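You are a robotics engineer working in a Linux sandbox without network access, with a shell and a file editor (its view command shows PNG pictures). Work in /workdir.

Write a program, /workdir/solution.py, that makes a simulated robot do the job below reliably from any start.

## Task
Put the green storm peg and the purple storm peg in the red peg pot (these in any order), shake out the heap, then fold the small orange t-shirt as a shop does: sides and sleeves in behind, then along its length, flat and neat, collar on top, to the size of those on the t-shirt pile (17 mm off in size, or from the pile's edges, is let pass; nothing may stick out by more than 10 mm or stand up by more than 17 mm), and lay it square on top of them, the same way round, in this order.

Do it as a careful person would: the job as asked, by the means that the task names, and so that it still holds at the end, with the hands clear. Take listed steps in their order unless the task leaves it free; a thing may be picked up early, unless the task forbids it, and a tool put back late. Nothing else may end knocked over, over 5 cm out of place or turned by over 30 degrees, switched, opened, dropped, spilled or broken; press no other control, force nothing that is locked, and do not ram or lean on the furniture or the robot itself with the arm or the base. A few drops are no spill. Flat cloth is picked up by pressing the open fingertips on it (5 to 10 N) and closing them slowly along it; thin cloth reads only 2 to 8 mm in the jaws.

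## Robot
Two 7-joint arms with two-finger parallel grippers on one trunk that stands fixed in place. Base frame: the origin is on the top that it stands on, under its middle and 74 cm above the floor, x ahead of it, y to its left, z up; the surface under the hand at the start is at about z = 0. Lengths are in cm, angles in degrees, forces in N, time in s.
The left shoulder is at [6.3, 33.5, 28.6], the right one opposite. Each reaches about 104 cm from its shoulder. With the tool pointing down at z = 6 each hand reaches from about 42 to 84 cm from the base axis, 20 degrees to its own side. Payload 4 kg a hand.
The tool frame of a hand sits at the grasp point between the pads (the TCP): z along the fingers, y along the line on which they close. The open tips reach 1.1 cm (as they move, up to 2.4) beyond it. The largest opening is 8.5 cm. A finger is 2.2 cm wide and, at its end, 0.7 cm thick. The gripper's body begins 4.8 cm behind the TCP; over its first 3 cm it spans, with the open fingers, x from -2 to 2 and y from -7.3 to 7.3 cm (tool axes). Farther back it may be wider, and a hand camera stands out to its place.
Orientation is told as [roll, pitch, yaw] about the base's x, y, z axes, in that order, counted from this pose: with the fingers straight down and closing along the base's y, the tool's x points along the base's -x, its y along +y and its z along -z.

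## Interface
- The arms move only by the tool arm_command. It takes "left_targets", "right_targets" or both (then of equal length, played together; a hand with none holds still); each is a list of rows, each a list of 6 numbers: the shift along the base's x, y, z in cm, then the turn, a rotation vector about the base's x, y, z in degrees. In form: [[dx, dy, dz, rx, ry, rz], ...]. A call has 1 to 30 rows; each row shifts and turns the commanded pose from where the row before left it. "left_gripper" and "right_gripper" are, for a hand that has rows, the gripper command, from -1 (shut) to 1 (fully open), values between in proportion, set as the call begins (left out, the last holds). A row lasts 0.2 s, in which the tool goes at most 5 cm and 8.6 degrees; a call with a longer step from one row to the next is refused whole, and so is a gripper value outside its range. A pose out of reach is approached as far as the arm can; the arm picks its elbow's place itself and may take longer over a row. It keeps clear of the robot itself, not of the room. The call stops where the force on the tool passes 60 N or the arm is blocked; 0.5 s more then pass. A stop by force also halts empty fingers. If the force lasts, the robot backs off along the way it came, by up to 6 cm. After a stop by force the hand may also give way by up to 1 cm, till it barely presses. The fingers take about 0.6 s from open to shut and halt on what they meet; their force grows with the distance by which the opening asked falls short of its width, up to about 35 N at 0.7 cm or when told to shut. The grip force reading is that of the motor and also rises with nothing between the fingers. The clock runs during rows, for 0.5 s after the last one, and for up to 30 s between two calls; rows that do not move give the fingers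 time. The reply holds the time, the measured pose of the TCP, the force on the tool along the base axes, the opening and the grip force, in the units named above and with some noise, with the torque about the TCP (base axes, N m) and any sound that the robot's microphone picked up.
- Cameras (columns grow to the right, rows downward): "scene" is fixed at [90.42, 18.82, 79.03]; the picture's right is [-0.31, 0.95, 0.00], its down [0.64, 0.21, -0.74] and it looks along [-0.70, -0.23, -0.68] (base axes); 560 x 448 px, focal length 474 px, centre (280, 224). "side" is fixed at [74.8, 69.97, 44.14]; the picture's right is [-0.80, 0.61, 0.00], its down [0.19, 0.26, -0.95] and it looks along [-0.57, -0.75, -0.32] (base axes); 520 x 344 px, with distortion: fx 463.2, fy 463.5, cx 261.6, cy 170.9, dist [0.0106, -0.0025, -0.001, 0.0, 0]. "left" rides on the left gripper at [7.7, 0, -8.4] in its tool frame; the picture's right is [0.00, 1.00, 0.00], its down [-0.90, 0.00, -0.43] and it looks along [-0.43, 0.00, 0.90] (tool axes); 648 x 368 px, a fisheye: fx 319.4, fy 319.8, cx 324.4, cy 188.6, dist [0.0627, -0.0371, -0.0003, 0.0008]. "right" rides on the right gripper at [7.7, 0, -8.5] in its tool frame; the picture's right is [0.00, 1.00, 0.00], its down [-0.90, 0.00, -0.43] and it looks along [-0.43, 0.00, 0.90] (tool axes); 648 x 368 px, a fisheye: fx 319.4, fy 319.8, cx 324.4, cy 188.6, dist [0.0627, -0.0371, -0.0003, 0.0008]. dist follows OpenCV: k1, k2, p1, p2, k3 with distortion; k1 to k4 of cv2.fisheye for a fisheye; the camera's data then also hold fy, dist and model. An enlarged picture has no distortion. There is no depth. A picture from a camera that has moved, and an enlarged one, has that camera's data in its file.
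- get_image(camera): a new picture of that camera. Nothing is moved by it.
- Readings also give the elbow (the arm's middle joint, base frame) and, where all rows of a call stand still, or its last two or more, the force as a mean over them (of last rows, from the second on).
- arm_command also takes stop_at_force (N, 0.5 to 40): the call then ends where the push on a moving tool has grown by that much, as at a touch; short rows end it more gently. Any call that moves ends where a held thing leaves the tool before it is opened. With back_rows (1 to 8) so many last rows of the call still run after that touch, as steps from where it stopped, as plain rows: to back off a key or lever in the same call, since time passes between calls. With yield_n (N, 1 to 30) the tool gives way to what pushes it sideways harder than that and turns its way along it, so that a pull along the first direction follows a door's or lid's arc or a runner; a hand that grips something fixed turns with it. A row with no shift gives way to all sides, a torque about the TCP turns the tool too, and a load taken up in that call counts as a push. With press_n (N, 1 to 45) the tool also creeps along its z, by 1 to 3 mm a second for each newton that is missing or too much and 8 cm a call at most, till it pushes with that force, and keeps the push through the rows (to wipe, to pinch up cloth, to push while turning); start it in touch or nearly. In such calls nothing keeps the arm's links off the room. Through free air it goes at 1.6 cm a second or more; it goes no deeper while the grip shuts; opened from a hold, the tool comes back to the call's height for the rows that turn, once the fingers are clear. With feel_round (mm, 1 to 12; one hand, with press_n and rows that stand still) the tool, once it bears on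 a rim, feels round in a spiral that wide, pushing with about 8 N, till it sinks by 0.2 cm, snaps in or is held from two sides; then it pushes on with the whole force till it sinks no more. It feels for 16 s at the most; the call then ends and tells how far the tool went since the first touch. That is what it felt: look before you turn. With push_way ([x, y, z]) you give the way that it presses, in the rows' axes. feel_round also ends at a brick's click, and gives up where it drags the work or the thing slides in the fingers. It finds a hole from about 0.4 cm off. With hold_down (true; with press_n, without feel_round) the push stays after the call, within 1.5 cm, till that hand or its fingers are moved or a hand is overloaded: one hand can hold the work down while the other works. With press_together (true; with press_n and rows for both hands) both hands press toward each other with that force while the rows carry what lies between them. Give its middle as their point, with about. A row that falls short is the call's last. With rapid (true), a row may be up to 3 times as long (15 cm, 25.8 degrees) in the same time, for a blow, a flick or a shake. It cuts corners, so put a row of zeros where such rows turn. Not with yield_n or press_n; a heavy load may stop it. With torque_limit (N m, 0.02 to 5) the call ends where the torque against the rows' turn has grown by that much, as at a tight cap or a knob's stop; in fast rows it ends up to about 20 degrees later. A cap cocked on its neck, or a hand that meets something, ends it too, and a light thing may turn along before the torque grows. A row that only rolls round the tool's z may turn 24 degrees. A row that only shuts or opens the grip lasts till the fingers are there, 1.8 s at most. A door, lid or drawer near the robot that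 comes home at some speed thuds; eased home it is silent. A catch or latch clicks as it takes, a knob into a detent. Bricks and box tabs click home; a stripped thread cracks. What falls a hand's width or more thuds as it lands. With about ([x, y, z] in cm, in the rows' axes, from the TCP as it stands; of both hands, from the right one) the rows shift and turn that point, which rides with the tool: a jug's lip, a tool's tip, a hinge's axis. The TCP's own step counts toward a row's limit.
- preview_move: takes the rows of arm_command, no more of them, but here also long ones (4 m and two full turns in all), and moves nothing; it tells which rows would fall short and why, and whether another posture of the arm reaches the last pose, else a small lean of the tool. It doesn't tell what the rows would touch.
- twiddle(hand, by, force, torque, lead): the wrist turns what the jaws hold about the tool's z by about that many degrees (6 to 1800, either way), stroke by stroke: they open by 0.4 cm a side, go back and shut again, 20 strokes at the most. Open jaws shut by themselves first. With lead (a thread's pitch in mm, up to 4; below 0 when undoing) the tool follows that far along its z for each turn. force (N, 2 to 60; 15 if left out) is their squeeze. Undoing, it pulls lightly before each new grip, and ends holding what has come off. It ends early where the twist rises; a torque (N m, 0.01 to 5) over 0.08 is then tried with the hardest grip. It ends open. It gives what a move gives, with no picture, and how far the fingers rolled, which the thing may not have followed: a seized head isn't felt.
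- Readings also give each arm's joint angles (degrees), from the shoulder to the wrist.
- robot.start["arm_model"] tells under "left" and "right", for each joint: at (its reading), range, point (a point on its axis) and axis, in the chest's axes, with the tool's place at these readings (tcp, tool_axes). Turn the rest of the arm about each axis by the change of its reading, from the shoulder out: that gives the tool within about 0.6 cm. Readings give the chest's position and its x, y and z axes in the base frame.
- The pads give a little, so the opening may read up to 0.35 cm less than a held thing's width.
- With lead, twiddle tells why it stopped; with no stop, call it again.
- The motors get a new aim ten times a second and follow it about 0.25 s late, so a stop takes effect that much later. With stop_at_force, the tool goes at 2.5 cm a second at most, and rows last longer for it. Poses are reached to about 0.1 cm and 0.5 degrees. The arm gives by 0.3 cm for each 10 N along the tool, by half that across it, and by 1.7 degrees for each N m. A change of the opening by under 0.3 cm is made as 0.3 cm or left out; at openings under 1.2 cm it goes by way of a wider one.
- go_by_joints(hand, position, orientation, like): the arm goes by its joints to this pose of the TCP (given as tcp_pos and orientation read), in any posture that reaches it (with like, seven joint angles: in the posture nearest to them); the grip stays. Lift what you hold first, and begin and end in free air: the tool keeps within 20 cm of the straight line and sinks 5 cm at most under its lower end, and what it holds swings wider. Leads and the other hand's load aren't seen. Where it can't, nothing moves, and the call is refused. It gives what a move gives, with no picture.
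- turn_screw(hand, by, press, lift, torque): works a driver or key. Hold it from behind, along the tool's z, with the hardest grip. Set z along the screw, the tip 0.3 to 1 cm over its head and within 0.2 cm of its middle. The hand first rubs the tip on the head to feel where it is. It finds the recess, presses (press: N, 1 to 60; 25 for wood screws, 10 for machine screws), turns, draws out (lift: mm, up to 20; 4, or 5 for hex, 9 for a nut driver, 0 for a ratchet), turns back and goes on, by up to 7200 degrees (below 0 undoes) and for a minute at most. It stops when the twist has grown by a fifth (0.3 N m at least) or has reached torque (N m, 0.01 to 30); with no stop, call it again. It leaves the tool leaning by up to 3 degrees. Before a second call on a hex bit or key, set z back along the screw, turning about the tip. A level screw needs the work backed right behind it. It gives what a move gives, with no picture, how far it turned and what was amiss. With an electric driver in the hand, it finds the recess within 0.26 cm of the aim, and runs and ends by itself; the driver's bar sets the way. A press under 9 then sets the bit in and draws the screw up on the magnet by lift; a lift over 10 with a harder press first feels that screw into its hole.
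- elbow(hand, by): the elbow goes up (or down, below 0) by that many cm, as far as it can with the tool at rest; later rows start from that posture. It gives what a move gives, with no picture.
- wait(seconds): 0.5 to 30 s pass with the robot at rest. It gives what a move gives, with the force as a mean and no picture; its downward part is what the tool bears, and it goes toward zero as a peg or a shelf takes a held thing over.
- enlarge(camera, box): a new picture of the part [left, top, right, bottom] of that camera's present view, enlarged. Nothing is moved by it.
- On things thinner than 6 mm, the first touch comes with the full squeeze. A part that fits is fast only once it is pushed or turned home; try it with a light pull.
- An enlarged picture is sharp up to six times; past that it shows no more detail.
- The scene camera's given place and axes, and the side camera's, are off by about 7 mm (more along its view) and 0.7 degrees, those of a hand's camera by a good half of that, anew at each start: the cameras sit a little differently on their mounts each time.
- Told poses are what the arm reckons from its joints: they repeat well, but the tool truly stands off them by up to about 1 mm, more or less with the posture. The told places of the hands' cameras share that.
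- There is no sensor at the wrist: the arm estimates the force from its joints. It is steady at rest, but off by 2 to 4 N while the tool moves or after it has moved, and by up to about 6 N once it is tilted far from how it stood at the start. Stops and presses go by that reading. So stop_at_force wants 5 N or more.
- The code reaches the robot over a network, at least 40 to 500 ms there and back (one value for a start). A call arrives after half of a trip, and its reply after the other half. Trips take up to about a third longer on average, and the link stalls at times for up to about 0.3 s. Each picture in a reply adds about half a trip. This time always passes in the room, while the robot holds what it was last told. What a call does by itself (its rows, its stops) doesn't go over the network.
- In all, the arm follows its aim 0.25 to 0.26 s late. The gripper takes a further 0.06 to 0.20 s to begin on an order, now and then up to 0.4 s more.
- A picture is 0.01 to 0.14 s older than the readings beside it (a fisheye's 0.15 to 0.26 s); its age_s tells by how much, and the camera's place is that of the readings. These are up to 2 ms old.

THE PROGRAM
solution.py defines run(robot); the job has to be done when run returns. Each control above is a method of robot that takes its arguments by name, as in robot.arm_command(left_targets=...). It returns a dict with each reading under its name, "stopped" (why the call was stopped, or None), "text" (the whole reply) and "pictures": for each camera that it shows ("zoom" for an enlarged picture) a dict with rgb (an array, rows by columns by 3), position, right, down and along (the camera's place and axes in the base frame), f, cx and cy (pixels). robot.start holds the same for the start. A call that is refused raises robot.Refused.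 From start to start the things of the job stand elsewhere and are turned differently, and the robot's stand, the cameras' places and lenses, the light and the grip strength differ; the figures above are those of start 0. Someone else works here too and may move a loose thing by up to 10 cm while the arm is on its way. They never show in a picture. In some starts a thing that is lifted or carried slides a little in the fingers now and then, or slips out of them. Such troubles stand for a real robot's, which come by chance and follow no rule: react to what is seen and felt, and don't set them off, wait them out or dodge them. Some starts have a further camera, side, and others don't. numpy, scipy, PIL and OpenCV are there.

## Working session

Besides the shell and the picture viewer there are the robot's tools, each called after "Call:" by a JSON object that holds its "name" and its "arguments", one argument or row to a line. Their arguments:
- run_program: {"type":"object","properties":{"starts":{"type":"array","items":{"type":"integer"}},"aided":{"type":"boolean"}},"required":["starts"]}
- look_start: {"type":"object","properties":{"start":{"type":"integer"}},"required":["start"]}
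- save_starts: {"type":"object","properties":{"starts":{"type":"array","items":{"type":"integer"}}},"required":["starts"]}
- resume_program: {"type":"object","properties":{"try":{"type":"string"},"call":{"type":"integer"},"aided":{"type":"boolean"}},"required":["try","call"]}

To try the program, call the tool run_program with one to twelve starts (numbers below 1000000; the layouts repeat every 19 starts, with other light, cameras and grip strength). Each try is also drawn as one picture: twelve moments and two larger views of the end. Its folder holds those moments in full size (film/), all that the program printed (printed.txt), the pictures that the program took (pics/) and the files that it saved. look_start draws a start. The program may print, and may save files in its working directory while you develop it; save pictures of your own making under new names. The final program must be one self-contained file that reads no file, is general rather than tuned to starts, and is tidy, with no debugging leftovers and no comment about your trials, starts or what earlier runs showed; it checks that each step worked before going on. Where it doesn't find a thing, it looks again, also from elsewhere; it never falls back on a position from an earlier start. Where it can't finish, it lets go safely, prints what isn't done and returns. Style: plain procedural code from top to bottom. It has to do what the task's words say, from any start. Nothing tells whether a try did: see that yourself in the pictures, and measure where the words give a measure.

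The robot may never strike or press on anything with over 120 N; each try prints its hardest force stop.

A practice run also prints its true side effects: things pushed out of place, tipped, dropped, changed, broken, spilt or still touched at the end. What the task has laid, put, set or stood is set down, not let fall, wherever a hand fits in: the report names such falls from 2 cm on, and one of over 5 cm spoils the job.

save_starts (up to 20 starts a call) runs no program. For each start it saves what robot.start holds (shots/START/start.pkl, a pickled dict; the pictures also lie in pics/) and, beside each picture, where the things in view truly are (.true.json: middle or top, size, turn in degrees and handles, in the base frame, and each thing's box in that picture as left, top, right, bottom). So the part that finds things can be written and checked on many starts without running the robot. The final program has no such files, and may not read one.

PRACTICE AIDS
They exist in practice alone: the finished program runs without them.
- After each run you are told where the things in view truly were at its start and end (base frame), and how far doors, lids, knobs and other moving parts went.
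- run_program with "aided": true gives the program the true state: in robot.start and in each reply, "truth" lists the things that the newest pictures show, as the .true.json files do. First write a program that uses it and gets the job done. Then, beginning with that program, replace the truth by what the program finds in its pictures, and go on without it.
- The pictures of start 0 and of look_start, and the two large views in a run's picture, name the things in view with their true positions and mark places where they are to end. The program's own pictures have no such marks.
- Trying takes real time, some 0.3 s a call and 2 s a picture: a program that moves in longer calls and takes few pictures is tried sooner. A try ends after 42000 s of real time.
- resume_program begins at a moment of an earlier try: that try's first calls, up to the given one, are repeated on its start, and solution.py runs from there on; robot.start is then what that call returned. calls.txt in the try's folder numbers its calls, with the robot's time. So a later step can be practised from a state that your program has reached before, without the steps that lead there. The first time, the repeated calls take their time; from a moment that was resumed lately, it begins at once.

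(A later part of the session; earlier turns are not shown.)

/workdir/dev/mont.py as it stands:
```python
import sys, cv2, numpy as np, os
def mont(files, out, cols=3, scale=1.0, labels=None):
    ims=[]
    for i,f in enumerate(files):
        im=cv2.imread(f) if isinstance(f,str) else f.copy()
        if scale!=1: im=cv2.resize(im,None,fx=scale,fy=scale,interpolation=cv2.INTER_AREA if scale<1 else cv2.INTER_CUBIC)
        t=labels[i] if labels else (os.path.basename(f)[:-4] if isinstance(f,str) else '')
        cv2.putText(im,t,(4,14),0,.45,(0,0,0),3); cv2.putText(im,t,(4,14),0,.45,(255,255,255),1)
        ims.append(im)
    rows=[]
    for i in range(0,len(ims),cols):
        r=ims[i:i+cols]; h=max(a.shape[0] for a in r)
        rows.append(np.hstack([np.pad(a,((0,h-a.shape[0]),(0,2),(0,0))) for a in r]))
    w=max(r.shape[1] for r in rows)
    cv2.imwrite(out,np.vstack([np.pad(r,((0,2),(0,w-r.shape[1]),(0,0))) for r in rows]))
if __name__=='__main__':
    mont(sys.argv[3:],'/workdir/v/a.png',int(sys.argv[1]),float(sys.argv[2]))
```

```bash
cd /workdir/runs; for s in 0 10; do echo == $s; sed 's/ own .*//' 007_start$s/log.txt | cut -c1-260 | sed -n 24,46p; done; grep -h -E "SETB|sides" 007*/log.txt | tr '\n' ';'; cd ../dev; python3 mont.py 4 0.6 $(ls ../runs/007_start0/pics/*right.png | sed -n 9,14p) $(ls ../runs/007_start10/pics/*right.png | sed -n 9,14p)
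```

```text
== 0
21 pot_peg/take_stock/picture left
22 pot_peg/take_stock/picture right
23 pot_peg/glance/move t 45.6 real 45   L[36,36,40,179.8,0.1,-0.0] w8.52 F[-1,-1,-1] q[-6,-2,0,87,0,95,6]
24 pot_peg/take_peg/move t 49.7 real 48   R[48.5,-31.8,19.9,270.1,-0.2,0.3] w3.93 F[-1,0,0] q[18,21,23,98,-9,63,98]
25 pot_peg/take_peg/picture right
26 pot_peg/take_peg/move t 52.2 real 51   R[48.3,-32.1,14.1,270.1,0.1,-0.2] w3.93 F[0,0,1] q[16,25,21,104,-11,52,100]
27 pot_peg/take_peg/picture right
28 pot_peg/take_peg/move t 54.3 real 54   R[48.3,-32,5.7,270,0,-0.2] w3.93 F[0,1,1] q[14,34,18,110,-16,39,104]
29 pot_peg/take_peg/move t 57.3 real 56   R[48.3,-32.1,0.7,269.8,-0.2,0.1] w3.93 F[0,1,1] q[11,40,15,111,-18,32,106]
30 pot_peg/take_peg/grip t 58.8 real 57   R[48.3,-32.1,0.8,269.8,-0.1,0.1] w1.83 F[0,1,1] q[11,40,15,111,-18,32,106]
31 pot_peg/take_peg/move t 60.8 real 60   R[48.4,-32.1,9.7,269.8,-0.1,0.1] w1.83 F[-1,0,0] q[15,30,20,107,-14,46,102]
32 pot_peg/put_peg/picture right
33 pot_peg/put_peg/move t 65.0 real 65   R[31.7,-29.8,7.4,187.1,-0.2,-0.2] w1.8 F[0,0,1] q[42,20,44,138,-27,30,31]
34 pot_peg/put_peg/move t 69.1 real 70 stopped in row 14 (right hand): the force on the tool changed by as much as was asked; the commanded pose now lies on the row's line, as far along as the tool got  R[31.9,-29.7,1.2,187.2,0.2,-0.1] w1.8 F[0,2,2] q[24,30,22
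35 pot_peg/put_peg/picture right
sides 0.14 0.119
36 pot_peg/put_peg/grip t 71.2 real 74   R[31.9,-29.8,1.2,187.2,0.2,-0.1] w2.52 F[0,2,3] q[24,30,22,141,-47,15,48]
37 pot_peg/put_peg/move t 72.8 real 76   R[31.8,-29.8,10,187.2,0.1,0.1] w2.55 F[0,1,-2] q[46,15,47,136,-20,35,24]
38 pot_peg/peg_in_pot/glance/move t 75.7 real 80   R[28.8,-30.2,26,186.7,-0.1,0.1] w2.55 F[0,1,0] q[58,-14,41,120,9,71,-14]
39 pot_peg/peg_in_pot/picture right
SETBACK the green peg is not in the pot
40 let_go/move t 87.6 real 94 stopped in row 26 (right hand): the force on the tool changed by as much as was asked; the commanded pose now lies on the row's line, as far along as the tool got  R[28.8,-30.3,1.7,186.9,-4.8,-0.3] w2.55 F[0,1,1] q[27,30,28,142,-4
41 let_go/grip t 93.5 real 101   L[36,36,40,179.8,0.1,0.1] w2.97 F[-1,-1,-2] q[-6,-2,-1,87,0,95,6] R[28.8,-30.2,1.8,186.9,-4.4,-0.2] w2.55 F[-1,2,1] q[27,29,28,142,-41,20,44]
== 10
21 pot_peg/take_stock/picture left
22 pot_peg/take_stock/picture right
23 pot_peg/glance/move t 39.1 real 42   L[36,36,40,180.3,0.1,0.4] w8.51 F[0,-1,0] q[-2,-2,3,87,0,94,5]
24 pot_peg/take_peg/move t 42.5 real 44   R[38.2,-36.5,20,86,1.1,16.9] w3.96 F[1,-1,2] q[28,18,65,115,-33,71,-42]
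25 pot_peg/take_peg/picture right
26 pot_peg/take_peg/move t 44.3 real 47   R[37.9,-36.5,14,89.8,-0.1,17.4] w3.96 F[0,1,-1] q[20,26,58,120,-40,65,-29]
27 pot_peg/take_peg/picture right
28 pot_peg/take_peg/move t 46.5 real 50   R[38.3,-36.3,6,87.4,0.3,17.0] w3.96 F[-1,0,0] q[14,36,51,125,-54,56,-18]
29 pot_peg/take_peg/move t 49.1 real 52 stopped in row 5 (right hand): the force on the tool changed by as much as was asked; the commanded pose now lies on the row's line, as far along as the tool got  R[38.1,-36.4,2.2,87.3,-0.3,17.0] w3.96 F[1,2,2] q[10,42,4
30 pot_peg/take_peg/grip t 51.1 real 54   R[38.1,-36.5,2.2,87.3,-0.3,17.0] w0.92 F[0,1,0] q[10,42,47,126,-60,53,-12]
SETBACK the green peg is not in the jaws
31 let_go/move t 52.4 real 55   R[38.1,-36.4,0.8,87.3,-0.3,17.0] w0.92 F[0,2,2] q[9,44,45,126,-62,52,-10]
32 let_go/grip t 53.8 real 56   L[36,36,40,180.3,0.2,0.4] w3.01 F[0,-1,0] q[-2,-2,3,87,0,94,5] R[38.1,-36.4,0.8,87.3,-0.3,17.0] w3.04 F[0,2,1] q[9,44,45,126,-62,52,-10]
33 let_go/move t 55.7 real 58   L[36,36,40,180.3,0.1,0.5] w3.01 F[0,-1,0] q[-2,-2,3,87,0,94,5] R[38,-36.5,16,87.2,0.1,16.8] w3.04 F[1,0,-1] q[23,23,61,118,-37,66,-36]
34 pot_peg/take_stock/glance/move t 58.4 real 60   L[31.9,22,48.1,180.2,14,-0.2] w8.51 F[0,0,0] q[7,-12,-16,82,2,97,-23] R[32.1,-15,48,180.1,14.2,-0.3] w8.51 F[1,2,-1] q[71,-7,21,78,14,99,-47]
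35 pot_peg/take_stock/picture left
36 pot_peg/take_stock/picture right
37 pot_peg/peg_in_pot/glance/move t 61.1 real 64   R[19.3,-33.2,25.9,179.3,-1.2,0.2] w8.51 F[0,2,-1] q[67,-34,32,129,17,82,-43]
38 pot_peg/peg_in_pot/picture right
39 pot_peg/take_stock/glance/move t 63.4 real 67   L[32,22,48,179.7,13.9,-0.2] w8.51 F[0,0,1] q[7,-12,-16,82,2,97,-22] R[32.1,-15,48.1,180,14.1,-0.2] w8.51 F[1,-1,-1] q[71,-7,22,78,14,99,-46]
40 pot_peg/take_stock/picture left
41 pot_peg/take_stock/picture right
42 pot_peg/glance/move t 65.7 real 70   L[35.9,36,40.1,180.2,0.2,0.2] w8.51 F[-1,-1,0] q[-2,-2,4,87,0,95,5]
sides 0.14 0.119;SETBACK the green peg is not in the pot;SETBACK not found: pot;SETBACK not found: pot;SETBACK not found: pot;SETBACK the green peg is not in the jaws;SETBACK the green peg is not in the jaws;SETBACK the purple peg is not in the jaws;SETBACK the purple peg is not in the jaws;sides 0.141 0.098;sides 0.131 0.097;sides 0.144 0.128;sides 0.137 0.141;sides 0.159 0.118;sides 0.143 0.129;SETBACK the purple peg is not in the pot;sides 0.152 0.134;SETBACK the purple peg is not in the pot;sides 0.178 0.157;SETBACK the purple peg is not in the jaws;sides 0.171 0.155;SETBACK the purple peg is not in the pot;
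```

View /workdir/v/a.png

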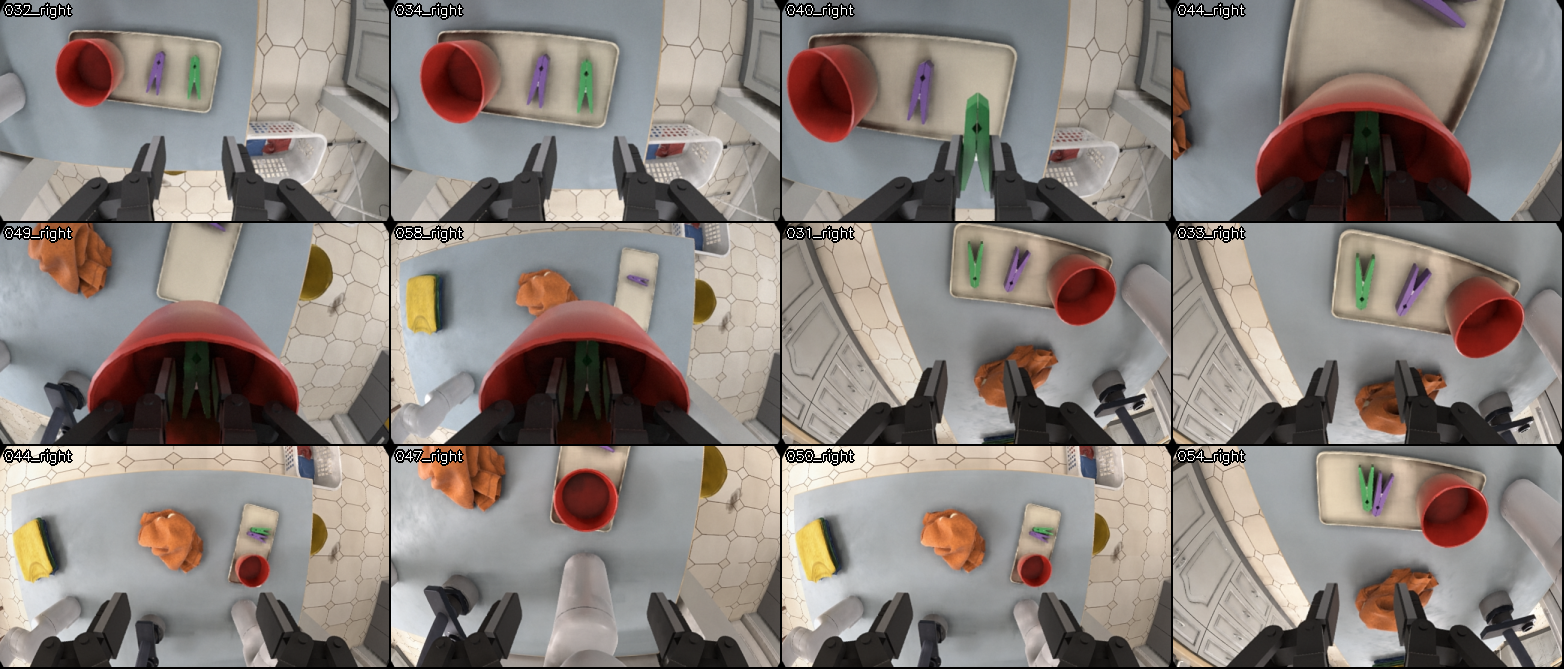

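```bash
cd /workdir/dev; ls -la; cat p1_arms.py
```

```text
total 172
drwxr-xr-x 3 agent agent  4096 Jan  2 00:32 .
drwxr-xr-x 9 agent agent  4096 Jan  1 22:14 ..
-rw-r--r-- 1 agent agent 16402 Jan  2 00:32 _b.py
-rw-r--r-- 1 agent agent  5860 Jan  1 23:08 base.py
-rw-r--r-- 1 agent agent  5860 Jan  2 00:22 base0.py
-rw-r--r-- 1 agent agent  1840 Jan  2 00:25 dbg.py
-rw-r--r-- 1 agent agent  1426 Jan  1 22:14 e1.py
-rw-r--r-- 1 agent agent  2864 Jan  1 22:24 e2.py
-rw-r--r-- 1 agent agent  6448 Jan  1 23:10 e3.py
-rw-r--r-- 1 agent agent   256 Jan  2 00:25 f1.py
-rw-r--r-- 1 agent agent  2163 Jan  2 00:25 fake.py
-rw-r--r-- 1 agent agent  2059 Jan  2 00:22 kin.py
-rw-r--r-- 1 agent agent   461 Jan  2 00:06 lg.py
-rw-r--r-- 1 agent agent  8819 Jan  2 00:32 log.txt
-rwxr-xr-x 1 agent agent    99 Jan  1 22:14 mk.sh
-rw-r--r-- 1 agent agent   942 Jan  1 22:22 mont.py
drwxr-xr-x 2 agent agent  4096 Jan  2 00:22 old
-rw-r--r-- 1 agent agent  6433 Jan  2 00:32 p1_arms.py
-rw-r--r-- 1 agent agent  9969 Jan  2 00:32 p2_see.py
-rw-r--r-- 1 agent agent  6513 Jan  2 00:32 p3_pegs.py
-rw-r--r-- 1 agent agent   570 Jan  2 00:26 r_pegs.py
-rw-r--r-- 1 agent agent   317 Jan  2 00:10 t1.py
-rw-r--r-- 1 agent agent  2915 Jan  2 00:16 t2.py
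-rw-r--r-- 1 agent agent   290 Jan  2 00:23 t3.py
-rw-r--r-- 1 agent agent   925 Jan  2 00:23 t4.py
-rw-r--r-- 1 agent agent  1066 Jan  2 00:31 t5.py
-rw-r--r-- 1 agent agent  1087 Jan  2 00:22 top0.py
-rw-r--r-- 1 agent agent   232 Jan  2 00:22 util.py
-rw-r--r-- 1 agent agent   826 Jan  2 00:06 views.py
-rw-r--r-- 1 agent agent  1445 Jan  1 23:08 vis.py
"""Pegs into their pot; then a heaped t-shirt is shaken out, folded and laid on the pile.

Lengths are in cm, angles in degrees. Points and directions on the table are complex numbers x + iy.
"""
from contextlib import suppress
from functools import partial
from itertools import combinations

import cv2
import numpy as np
from scipy import ndimage, optimize
from scipy.spatial import cKDTree
from scipy.spatial.transform import Rotation

HANDS = ("left", "right")
SIDE = {"left": 1, "right": -1}
OTHER = {"left": "right", "right": "left"}
SHOULDER = {"left": 6 + 33j, "right": 6 - 33j}
SHOULDER_Z, UPPER_ARM, FOREARM, HAND = 28.6, 42.1, 31.4, 33.3
TIP = 2.3  # the fingertips' reach beyond the TCP
DOWN = np.diag([-1.0, 1.0, -1.0])
OPEN = 8.5

readings = {}
mounts = {hand: np.zeros(6) for hand in HANDS}
table = {}


class Setback(Exception):
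    """A step did not work."""


# ---------------------------------------------------------------- arms

def unit(v):
    return v / (abs(v) + 1e-9)


def turn(degrees):
    return np.exp(1j * np.radians(degrees))


def wrap(angle):
    return (angle + 180) % 360 - 180


def pose(point, z, yaw, lean=0j):
    """Where the fingertips are, the hand's yaw, and the way and angle that the fingers lean."""
    return np.array([point.real, point.imag, z, yaw, lean.real, lean.imag])


def spot(p):
    return p[0] + 1j * p[1]


def raised(p, by):
    return p + [0, 0, by, 0, 0, 0]


def tool_axes(p):
    lean = Rotation.from_rotvec([p[5], -p[4], 0], degrees=True)
    return (lean * Rotation.from_euler("z", p[3], degrees=True)).as_matrix() @ DOWN


def tcp(p):
    return p[:3] - TIP * tool_axes(p)[:, 2]


def easy_yaw(hand, point):
    """The yaw at which the last joint is in the middle of its range."""
    return 180 + np.angle(point - SHOULDER[hand], deg=True)


def pose_of(hand):
    axes = Rotation.from_euler("xyz", readings[hand + "_orientation"], degrees=True).as_matrix() @ DOWN
    along = axes[:, 2]
    lean = unit(spot(along)) * np.degrees(np.arctan2(abs(spot(along)), -along[2]))
    level = Rotation.from_rotvec([-lean.imag, lean.real, 0], degrees=True).as_matrix() @ axes @ DOWN
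    tip = readings[hand + "_tcp_pos"] + TIP * along
    about = easy_yaw(hand, spot(tip - HAND * along)) - SIDE[hand] * readings[hand + "_joint angles"][6]
    return pose(spot(tip), tip[2], about + wrap(np.angle(spot(level[:, 0]), deg=True) - about), lean)


def leaned(hand, p, way=None, most=60):
    """The pose, leaned along a way as little as the arm needs to get there; None if that does not help."""
    way = unit(spot(p) - SHOULDER[hand]) if way is None else way
    leans = spot(p[4:]) + way * np.array(sorted(range(-most, most + 1), key=abs))
    out, down = leans / (abs(leans) + 1e-9) * np.sin(np.radians(abs(leans))), np.cos(np.radians(abs(leans)))
    level, height = spot(p) - HAND * out - SHOULDER[hand], p[2] + HAND * down - SHOULDER_Z
    far = np.hypot(abs(level), height)
    bend = np.arccos(np.clip((FOREARM ** 2 + far ** 2 - UPPER_ARM ** 2) / (2 * FOREARM * far), -1, 1))
    rise = np.arctan2(height, abs(level)) - bend
    wrist = np.cos(rise) * (out / unit(level)).real - np.sin(rise) * down
    good = (far > 26) & (far < 71) & (abs(level) > 14) & (wrist > np.cos(np.radians(111)))
    return pose(spot(p), p[2], p[3], leans[good.argmax()]) if good.any() else None


def within_reach(hand, p):
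    better = leaned(hand, p)
    return p if better is None else better


def note(reply):
    readings.update({k: v for k, v in reply.items() if k != "pictures"})
    return reply


def jaws(width):
    return float(np.clip(2 * width / OPEN - 1, -1, 1))


def row_between(a, b):
    rotation = Rotation.from_matrix(tool_axes(b) @ tool_axes(a).T).as_rotvec(degrees=True)
    return [float(v) for v in np.r_[tcp(b) - tcp(a), rotation]]


def move(robot, ways, widths=None, step=4.4, twist=8.2, **options):
    """Take each hand through its poses, all hands in step. True if no stop cut that short."""
    last = {h: pose_of(h) for h in ways}
    wished = dict(last)
    rows = {h: [] for h in ways}
    legs = len(next(iter(ways.values())))
    for leg, pace in enumerate(np.broadcast_to(step, legs)):
        lines = {h: np.array([last[h]] + [within_reach(h, p) for p in np.linspace(wished[h], ways[h][leg], 9)[1:]]) for h in ways}
        shifts = np.diff(list(lines.values()), axis=1)
        effort = np.maximum(np.linalg.norm(shifts[..., :3], axis=2) / pace, np.linalg.norm(shifts[..., 3:], axis=2) / twist)
        clock = np.r_[0, np.cumsum(effort.max(0) + 1e-6)]
        ticks = np.linspace(0, clock[-1], int(np.ceil(clock[-1])) + 1)
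        for h, line in lines.items():
            line = np.array([np.interp(ticks, clock, column) for column in line.T]).T
            rows[h] += [row_between(a, b) for a, b in zip(line, line[1:])]
            last[h], wished[h] = line[-1], ways[h][leg]
    for first in range(0, len(rows[h]), 30):
        call = {h + "_targets": r[first:first + 30] for h, r in rows.items()}
        call.update({h + "_gripper": jaws(w) for h, w in (widths or {}).items()})
        if note(robot.arm_command(**call, **options))["stopped"]:
            return False
    return True


def arrived(goals, within=1.0):
    return all(np.linalg.norm(pose_of(h)[:3] - p[:3]) < within for h, p in goals.items())


def grip(robot, hands, width, rows=1, **options):
    call = {h + "_targets": [[0.0] * 6] * rows for h in hands}
    call.update({h + "_gripper": jaws(width) for h in hands})
    note(robot.arm_command(**call, **options))


def swing_to(robot, hand, p):
    """Go by joints, into the arm's ordinary posture."""
    angles = Rotation.from_matrix(tool_axes(p) @ DOWN).as_euler("xyz", degrees=True)
    with suppress(robot.Refused):
        note(robot.go_by_joints(hand=hand, position=tcp(p).tolist(), orientation=angles.tolist(), like=[0, 10, 0, 85, 0, 70, 0]))


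def yaws_for(hand, points, closings, others=()):
    """Yaws that close the jaws along these directions at these points, easy on the wrist and with room for the camera."""
    points = np.array(points)
    yaws = np.degrees(np.unwrap(np.angle(closings))) - 90
    obstacles = np.array([0j, *SHOULDER.values(), *others])

    def cost(choice):
        room = abs((points - 8 * turn(choice))[:, None] - obstacles).min()
        return abs(choice - easy_yaw(hand, points)).max() + 25 * max(0, 13 - room)

    return min((yaws + 180 * k for k in range(-1, 5)), key=cost)
```

```bash
cd /workdir/dev; cat p2_see.py
```

```text
# ---------------------------------------------------------------- cameras

PX = 5  # pixels per cm in views from above
CORNER = -4 - 62j
GRID = CORNER + (np.arange(78 * PX)[:, None] + 1j * np.arange(140 * PX)) / PX

# Hue range, least saturation.
ORANGE, YELLOW, RED = (6, 17, 105), (19, 34, 100), (168, 185, 100)
PEGS = {"green": (45, 82, 65), "purple": (122, 160, 55)}


def remounted(cam, fix):
    axes = np.array([cam["right"], cam["down"], cam["along"]])
    right, down, along = Rotation.from_rotvec(fix[3:], degrees=True).as_matrix() @ axes
    return dict(cam, position=cam["position"] + fix[:3] @ axes, right=right, down=down, along=along)


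def picture(robot, hand):
    return remounted(robot.get_image(camera=hand)["pictures"][hand], mounts[hand])


def lens(cam, angle):
    return 1 + sum(k * angle ** (2 * n + 2) for n, k in enumerate(cam["dist"]))


def project(cam, points, z):
    d = np.stack([points.real, points.imag, np.full(points.shape, z)], -1) - cam["position"]
    off = d @ cam["right"] + 1j * (d @ cam["down"])
    angle = np.arctan2(abs(off), d @ cam["along"])
    off = unit(off) * np.where(angle < 1.3, angle * lens(cam, angle), 99)
    return np.float32(cam["cx"] + cam["f"] * off.real), np.float32(cam["cy"] + cam["fy"] * off.imag)


def rays(cam, pixels):
    off = (pixels[:, 0] - cam["cx"]) / cam["f"] + 1j * (pixels[:, 1] - cam["cy"]) / cam["fy"]
    angle = abs(off)
    for _ in range(6):
        angle = abs(off) / lens(cam, angle)
    off = unit(off) * np.sin(angle)
    return np.c_[off.real, off.imag, np.cos(angle)] @ np.array([cam["right"], cam["down"], cam["along"]])


def from_above(cam, z):
    """The picture redrawn as a map of the level z."""
    return cv2.remap(cam["rgb"], *project(cam, GRID, z), cv2.INTER_LINEAR)


def ray_gap(a, b, in_a, in_b):
    """By what angle the rays of matched pixels in two pictures miss each other."""
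    line = b["position"] - a["position"]
    ray_b = rays(b, in_b)
    across_a, across_b = np.cross(line, rays(a, in_a)), np.cross(line, ray_b)
    return np.degrees((across_a * ray_b).sum(1) / np.sqrt((across_a ** 2 + across_b ** 2).sum(1)))


def calibrate(views):
    """Find how the hand cameras sit on their mounts, from features that several views share."""
    sift = cv2.SIFT_create(contrastThreshold=0.015)
    features = []
    for _, cam in views:
        grey = cv2.cvtColor(cam["rgb"], cv2.COLOR_RGB2GRAY)
        points, looks = sift.detectAndCompute(grey[:len(grey) * 2 // 3 - 10], None)  # above the fingers
        features.append((np.array([p.pt for p in points]), looks))
    pairs = []
    for i, j in combinations(range(len(views)), 2):
        if min(len(features[i][0]), len(features[j][0])) < 10:
            continue
        best = cv2.BFMatcher().knnMatch(features[i][1], features[j][1], k=2)
        best = [a for a, b in best if a.distance < 0.8 * b.distance]
        in_i, in_j = features[i][0][[m.queryIdx for m in best]], features[j][0][[m.trainIdx for m in best]]
        near = abs(ray_gap(views[i][1], views[j][1], in_i, in_j)) < 1.5
        pairs.append((i, j, in_i[near], in_j[near]))

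    def gaps(fixes):
        cams = [remounted(cam, fixes[:6] if hand == "left" else fixes[6:]) for hand, cam in views]
        return np.concatenate([ray_gap(cams[i], cams[j], a, b) for i, j, a, b in pairs] + [0.1 * fixes] * 6)

    fixes = np.zeros(12)
    for scale in (0.5, 0.1):
        fixes = optimize.least_squares(gaps, fixes, loss="cauchy", f_scale=scale).x
    mounts.update(left=fixes[:6], right=fixes[6:])


# ---------------------------------------------------------------- shapes

def disc(radius):
    return cv2.getStructuringElement(cv2.MORPH_ELLIPSE, (2 * int(radius * PX) + 1,) * 2)


def grown(mask, radius):
    return cv2.dilate(np.uint8(mask), disc(radius)) > 0


def coloured(view, colour):
    low, high, saturation = colour
    h, s, v = cv2.split(cv2.cvtColor(view, cv2.COLOR_RGB2HSV).astype(np.int16))
    return ((h - low) % 180 <= high - low) & (s > saturation) & (v > 30)


def blob(mask, thinnest):
    """The largest patch that is somewhere at least so thick, without its holes."""
    count, labels, stats, _ = cv2.connectedComponentsWithStats(cv2.morphologyEx(np.uint8(mask), cv2.MORPH_OPEN, disc(thinnest / 2)))
    core = labels == 1 + stats[1:, cv2.CC_STAT_AREA].argmax() if count > 1 else labels > 0
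    return ndimage.binary_fill_holes(mask & grown(core, thinnest * 0.6))


def area(mask):
    return mask.sum() / PX ** 2


def evenly(corners, gap=0.5):
    """Points at even gaps along a closed line."""
    line = np.r_[corners, corners[0]]
    gone = np.r_[0, np.cumsum(abs(np.diff(line)))]
    return np.interp(np.linspace(0, gone[-1], round(gone[-1] / gap), endpoint=False), gone, line)


def course(line):
    return unit(np.roll(line, -1) - np.roll(line, 1))


def outline(mask):
    """The mask's border, anticlockwise."""
    border = max(cv2.findContours(np.uint8(mask), cv2.RETR_EXTERNAL, cv2.CHAIN_APPROX_NONE)[0], key=len)[:, 0]
    line = ndimage.gaussian_filter1d(GRID[border[:, 1], border[:, 0]], 1.5, mode="wrap")
    line = line if (line.conj() * np.roll(line, -1)).imag.sum() > 0 else line[::-1]
    return evenly(line - 0.5j / PX * course(line))


def flat(points):
    return np.c_[points.real, points.imag]


def box(points):
    """Middle, long direction, length and width of the least rectangle round the points."""
    (x, y), (a, b), angle = cv2.minAreaRect(np.float32(flat(points)))
    return x + 1j * y, turn(angle + 90 * (a < b)), max(a, b), min(a, b)


def align(shape, points, weights):
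    """The origin and heading that lay the shape's points best on their partners."""
    a, b = np.average(shape, weights=weights), np.average(points, weights=weights)
    heading = unit((weights * (points - b) * (shape - a).conj()).sum())
    return b - heading * a, heading


def fit(shape, border, headings):
    """Lay a shape's outline on a border, heeding the parts that match; gives origin, heading and each point's miss."""
    tree, results = cKDTree(flat(border)), []
    for heading in headings:
        origin = border.mean() - heading * shape.mean()
        for scale in np.geomspace(5, 0.5, 25):
            miss, nearest = tree.query(flat(origin + heading * shape))
            origin, heading = align(shape, border[nearest], 1 / (1 + (miss / scale) ** 2) ** 2)
        results.append((origin, heading, miss))
    return min(results, key=lambda result: np.minimum(result[2], 1.5).sum())


# ---------------------------------------------------------------- things

POT_RIM, POT_RADIUS, PILE_TOP = 6.4, 5.1, 6.3


def find_table_edge(cam):
    profile = np.median(from_above(cam, 0)[:, abs(GRID[0].imag - 8) < 22], axis=1)
    change = np.linalg.norm(profile[4:] - profile[:-4], axis=1)
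    x = GRID[2:-2, 0].real
    return x[((change > 14) & (x > 48)).argmax()] + 0.3


def find_tray_side(cam, pot):
    """How far to the left the pot and what it stands on reach."""
    view = from_above(cam, 0.8)
    tint = cv2.GaussianBlur(cv2.cvtColor(view, cv2.COLOR_RGB2LAB), (5, 5), 0)[..., 1:].astype(float)
    near = (abs(GRID - pot) < 30) & (GRID.real > 13) & (GRID.real < table["edge"] - 1) & ~grown(coloured(view, ORANGE), 1)
    bare = np.median(tint[near & (GRID.imag > pot.imag)], axis=0)
    labels, _ = ndimage.label(cv2.morphologyEx(np.uint8(near & (np.linalg.norm(tint - bare, axis=-1) > 7)), cv2.MORPH_OPEN, disc(0.6)))
    tray = np.isin(labels, labels[abs(GRID - pot) < POT_RADIUS]) & (labels > 0)
    return np.max(GRID[tray].imag, initial=pot.imag + POT_RADIUS)


def find_pot(cam, region):
    """The middle of the pot, from the far half of its rim; on the near side the wall shows too."""
    points = GRID[blob(coloured(from_above(cam, POT_RIM), RED) & region, 1.5)]
    if len(points) < 55 * PX ** 2:
        return None
    ways = unit(points.mean() - spot(cam["position"])) * turn(np.linspace(-90, 90, 13))
    extents = (points[:, None] / ways).real.max(0)
    x, y, radius = np.linalg.lstsq(np.c_[flat(ways), np.ones(len(ways))], extents, rcond=None)[0]
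    return x + 1j * y if abs(radius - POT_RADIUS) < 0.6 else None


def find_peg(name, cam, region):
    """Middle, long direction and length of what shows of a peg."""
    mask = coloured(from_above(cam, 1.5), PEGS[name]) & region
    mask = blob(cv2.morphologyEx(np.uint8(mask), cv2.MORPH_CLOSE, disc(0.9)) > 0, 0.8)
    return box(GRID[mask])[:3] if 2 < area(mask) < 28 else None


def find_pile(cam, region):
    """Middle of the pile's top shirt, the direction of its collar, its length and width."""
    mask = blob(coloured(from_above(cam, PILE_TOP - 0.8), YELLOW) & region, 3)
    if area(mask) < 300:
        return None
    middle, heading, length, width = box(outline(mask))
    own = (GRID[mask] - middle) / heading
    collar = np.sign((own.real < 2 - length / 2).sum() - (own.real > length / 2 - 2).sum())  # the neck leaves its end emptier
    return middle, heading * (collar or 1), length, width


def find_cloth(cam, z=0.3):
    mask = blob(coloured(from_above(cam, z), ORANGE), 1.6)
    if area(mask) < 60:
        raise Setback("the shirt is not in view")
    return mask


# The shirt's left half, from the middle of the neck to the middle of the hem; the collar points along +1.
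HALF = np.array([-1.3, -1.1 + 3j, 5.3j, -0.9 + 6.4j, -4.5 + 13.8j, -11.2 + 24.6j, -19.1 + 19.4j, -17.9 + 16j, -43 + 15.2j, -43])
SLEEVE_TOP, SLEEVE_LOW, ARMPIT, HEM_CORNER = HALF[5:9]
LENGTH = 43
SHIRT = evenly(np.r_[HALF, HALF[-2:0:-1].conj()])


def find_neck(border):
    """The border's point in the middle of the neck, the collar's direction, and by what angle the border's course differs there."""
    steps = np.arange(-26, 27)
    apart = course(border)[(np.arange(len(border))[:, None] + steps) % len(border)] / course(SHIRT)[steps]
    headings = unit(apart.mean(1))
    misfits = np.angle(apart / headings[:, None], deg=True).std(1)
    k = misfits.argmin()
    return k, headings[k], misfits[k]
```

```bash
cd /workdir/dev; cat p3_pegs.py; cat r_pegs.py; cat dbg.py; cat mk.sh; cat mont.py; cat _b.py | head -5; cat util.py
```

```text
# ---------------------------------------------------------------- looking round

def glance(robot, goals):
    """Bring empty hands to rest at these poses, and unwind an arm whose joints have wandered."""
    move(robot, {h: [p, p, p] for h, p in goals.items()}, {h: OPEN for h in goals}, step=8, twist=15, rapid=True)
    for hand, goal in goals.items():
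        if not arrived({hand: goal}) or np.abs(readings[hand + "_joint angles"][:5:2]).max() > 95:
            swing_to(robot, hand, within_reach(hand, goal))


def survey(robot):
    swing_to(robot, "left", pose(40 + 35j, 38, 150))
    swing_to(robot, "right", pose(40 - 25j, 38, 210))
    views = []
    for left, right in ((pose(35 + 45j, 30, 110, 10j), pose(32 - 22j, 30, 260, -10j)),
                        (pose(45 + 35j, 33, 220, 10), pose(45 - 5j, 33, 130)),
                        (pose(40 + 12j, 30, 90, -5j), pose(42 - 30j, 36, 170, -12)),
                        (pose(32 + 22j, 48, 180, 14), pose(32 - 15j, 48, 180, 14))):
        glance(robot, {"left": left, "right": right})
        views += [(h, picture(robot, h)) for h in HANDS]
    calibrate(views)
    table["edge"] = max(find_table_edge(remounted(cam, mounts[h])) for h, cam in views[-2:])


def take_stock(robot, wanted):
    """Find things on the table with both hands' cameras; what both see in the same place is not on the floor."""
    things = {"pile": (find_pile, YELLOW, PILE_TOP), "pot": (find_pot, RED, POT_RIM)}
    things.update({name: (partial(find_peg, name), colour, 1.5) for name, colour in PEGS.items()})
    for name in wanted:
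        table.pop(name, None)
    for shift in (0, 6 - 14j, 4 + 14j, -4 - 6j):
        glance(robot, {"left": pose(32 + 22j + shift, 48, 180, 14), "right": pose(32 - 15j + shift, 48, 180, 14)})
        cams = [picture(robot, h) for h in HANDS]
        for name in wanted:
            finder, colour, z = things[name]
            both = np.logical_and(*[grown(coloured(from_above(cam, z), colour), 1.5) for cam in cams]) & around(0, np.inf)
            if name in PEGS and "pile" in table:
                both &= ~around(table["pile"][0], 20)
            for cam in sorted(cams, key=lambda cam: -abs(GRID[both] - spot(cam["position"])).sum()):
                found = finder(cam, grown(both, 3))
                if found is not None:
                    table[name] = found
        if all(name in table for name in wanted):
            return
    raise Setback("not found: " + ", ".join(name for name in wanted if name not in table))


def around(point, radius=16):
    return (abs(GRID - point) < radius) & (GRID.real < table["edge"] + 2)


def let_go(robot):
    """Set down what the hands hold, where they are, and lift them clear."""
    for hand in HANDS:
        if 0.05 < readings[hand + "_grip_width"] < 2.6 and around(spot(pose_of(hand)), 1).any():
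            move(robot, {hand: [raised(pose_of(hand), 0.8 - pose_of(hand)[2])]}, step=1, stop_at_force=8)
    grip(robot, HANDS, 3.0)
    move(robot, {h: [raised(pose_of(h), max(0, 16 - pose_of(h)[2]))] for h in HANDS}, step=3)


# ---------------------------------------------------------------- pegs

def holds_peg(hand):
    return 1.2 < readings[hand + "_grip_width"] < 2.6


def over_pot(hand, z):
    """The pose that reaches the pot's floor, raised to this height."""
    return raised(within_reach(hand, pose(table["pot"], 0, easy_yaw(hand, table["pot"]))), z)


def peg_in_pot(robot, hand, name):
    pot = table["pot"]
    glance(robot, {hand: pose(pot - 3 * unit(pot - SHOULDER[hand]), 26, easy_yaw(hand, pot))})
    cam = picture(robot, hand)
    pot = find_pot(cam, around(pot))
    return pot is not None and area(coloured(from_above(cam, 3), PEGS[name]) & around(pot, POT_RADIUS - 0.5)) > 2


def take_peg(robot, hand, name):
    peg, along, _ = table[name]
    for height in (20, 14, 14, 14):
        # The hand leans as it will have to in the pot, so that the peg comes down level.
        yaw = yaws_for(hand, [peg], [1j * along])[0]
        lean = spot(over_pot(hand, 0)[4:]) * turn(yaw - over_pot(hand, 0)[3])
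        move(robot, {hand: [pose(peg, height, yaw, lean)] * 3}, {hand: 3.9})
        found = find_peg(name, picture(robot, hand), around(peg))
        if found is None:
            break
        before, (peg, along, _) = peg, found
        if height == 14 and abs(peg - before) < 1.5:
            at_peg = pose(peg, 0.7 + 1.1 * np.sin(np.radians(abs(lean))), yaws_for(hand, [peg], [1j * along])[0], lean)
            move(robot, {hand: [raised(at_peg, 5)]})
            move(robot, {hand: [at_peg]}, step=1, stop_at_force=8)
            grip(robot, [hand], 1.0)
            if holds_peg(hand) and move(robot, {hand: [raised(at_peg, 9)] * 3}, step=3) and holds_peg(hand):
                return
            break
    raise Setback(f"the {name} peg is not in the jaws")


def put_peg(robot, hand):
    """From beside the pot, where it is in plain view, carry the peg over its rim and set it down."""
    beside = pose_of(hand)
    for _ in range(3):
        pot = find_pot(picture(robot, hand), around(table["pot"]))
        if pot is not None:
            table["pot"] = pot
            if not (holds_peg(hand) and move(robot, {hand: [over_pot(hand, 9), over_pot(hand, 7.5)]}, step=3)):
                raise Setback("a peg was lost on the way")
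            move(robot, {hand: [over_pot(hand, 0.9)]}, step=0.5, stop_at_force=7)
            red = coloured(picture(robot, hand)["rgb"], RED)
            sides = [half.mean() for half in np.array_split(red, 2, axis=1)]
            print("sides", *[str(round(s, 3)) for s in sides])
            if pose_of(hand)[2] < 4.3 and min(sides) > 0.04:
                grip(robot, [hand], 2.9)
                move(robot, {hand: [over_pot(hand, 10)]}, step=3)
                return
            move(robot, {hand: [over_pot(hand, 9), beside]}, step=3)
        beside = pose(table["pot"] + 15, beside[2] + 6, yaws_for(hand, [table["pot"] + 15], [1])[0])
        move(robot, {hand: [beside] * 3}, step=3)
    raise Setback("the pot was not found with the peg in hand")


def pot_peg(robot, name):
    take_stock(robot, ("pile", "pot"))
    hand = "right" if table["pot"].imag < 10 else "left"
    if peg_in_pot(robot, hand, name):
        return
    take_stock(robot, (name,))
    glance(robot, {OTHER[hand]: pose(36 + 36j * SIDE[OTHER[hand]], 40, 180)})
    take_peg(robot, hand, name)
    put_peg(robot, hand)
    if not peg_in_pot(robot, hand, name):
        raise Setback(f"the {name} peg is not in the pot")


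def run(robot):
    robot = Logged(robot)
    note(robot.start)
    survey(robot)
    print(mounts, table)
    for name in PEGS:
        for _ in range(2):
            try:
                pot_peg(robot, name)
                break
            except Setback as e:
                print("SETBACK", e)
                let_go(robot)
    take_stock(robot, ("pile","pot")); pile = table["pile"]
    print("pile", *pile, truth("yellow"))
    print("pot", table.get("pot"), truth("pot"))
    print("tray", find_tray_side(picture(robot, "right"), table["pot"]), truth("tray"))
import time, os, builtins, traceback
T0 = time.time()
START = int(os.getcwd().split("start")[-1].split("_")[0]) if "start" in os.getcwd() else 0
def print(*a):
    with open('log.txt', 'a') as f: builtins.print(*[np.round(x, 1) if isinstance(x, (float, complex, np.ndarray)) else x for x in a], file=f)
def truth(name):
    for t in readings.get("truth", []):
        if name in t["name"]: return t
class Logged:
    def __init__(s, r): s.r, s.start, s.Refused, s.n = r, r.start, r.Refused, 0
    def __getattr__(s, name):
        def call(**k):
            import inspect
            r = getattr(s.r, name)(**k); s.n += 1
            who = "/".join(f"{f.function}" for f in inspect.stack(0)[1:5][::-1] if f.function not in ("run", "<module>", "<listcomp>", "main"))
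            if name in ("get_image", "enlarge"):
                if "truth" in r: readings["truth"] = r["truth"]
                t = truth("orange")
                print(s.n, who, k["camera"], *([] if not t else ["own", t["own_corners"], "neck", t["neck"], "open", t["lies_open"], "top", t["top_z"], {a: b for a, b in t.items() if a not in ("own_corners", "neck", "lies_open", "top_z", "name", "box", "centre")}]))
                return r
            note(r)
            odd = [l[:150] for l in r["text"].split("\n") if any(w in l for w in ("reach", "sound", "short", "meet"))]
            hs = [h for h in HANDS if h + "_targets" in k or k.get("hand") == h]
            print(s.n, who, "t", r["time_s"], "real", round(time.time() - T0), r["stopped"] or "", odd or "", *[
                f'{h[0].upper()}{np.round(pose_of(h), 1).tolist()} w{r[h + "_grip_width"]} F{np.round(r[h + "_wrist_force"]).astype(int).tolist()} q{np.round(r[h + "_joint angles"]).astype(int).tolist()}'.replace(", ", ",").replace(".0,", ",") for h in hs])
            return r
        return call
#!/bin/bash
cd /workdir/dev; cat "$@" > ../solution.py; python3 -m py_compile ../solution.py; date
import sys, cv2, numpy as np, os
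def mont(files, out, cols=3, scale=1.0, labels=None):
    ims=[]
    for i,f in enumerate(files):
        im=cv2.imread(f) if isinstance(f,str) else f.copy()
        if scale!=1: im=cv2.resize(im,None,fx=scale,fy=scale,interpolation=cv2.INTER_AREA if scale<1 else cv2.INTER_CUBIC)
        t=labels[i] if labels else (os.path.basename(f)[:-4] if isinstance(f,str) else '')
        cv2.putText(im,t,(4,14),0,.45,(0,0,0),3); cv2.putText(im,t,(4,14),0,.45,(255,255,255),1)
        ims.append(im)
    rows=[]
    for i in range(0,len(ims),cols):
        r=ims[i:i+cols]; h=max(a.shape[0] for a in r)
        rows.append(np.hstack([np.pad(a,((0,h-a.shape[0]),(0,2),(0,0))) for a in r]))
    w=max(r.shape[1] for r in rows)
    cv2.imwrite(out,np.vstack([np.pad(r,((0,2),(0,w-r.shape[1]),(0,0))) for r in rows]))
if __name__=='__main__':
    mont(sys.argv[3:],'/workdir/v/a.png',int(sys.argv[1]),float(sys.argv[2]))
"""Pegs into their pot; then a heaped t-shirt is shaken out, folded and laid on the pile.

Lengths are in cm, angles in degrees. Points and directions on the table are complex numbers x + iy.
"""
from contextlib import suppress
import json, glob, os, pickle
from base0 import *
def load(f):
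    c=json.load(open(f[:-4]+'.json'))
    c={k:(np.array(v) if isinstance(v,list) else v) for k,v in c.items()}
    c['rgb']=cv2.imread(f)[:,:,::-1].copy()
    return c
```

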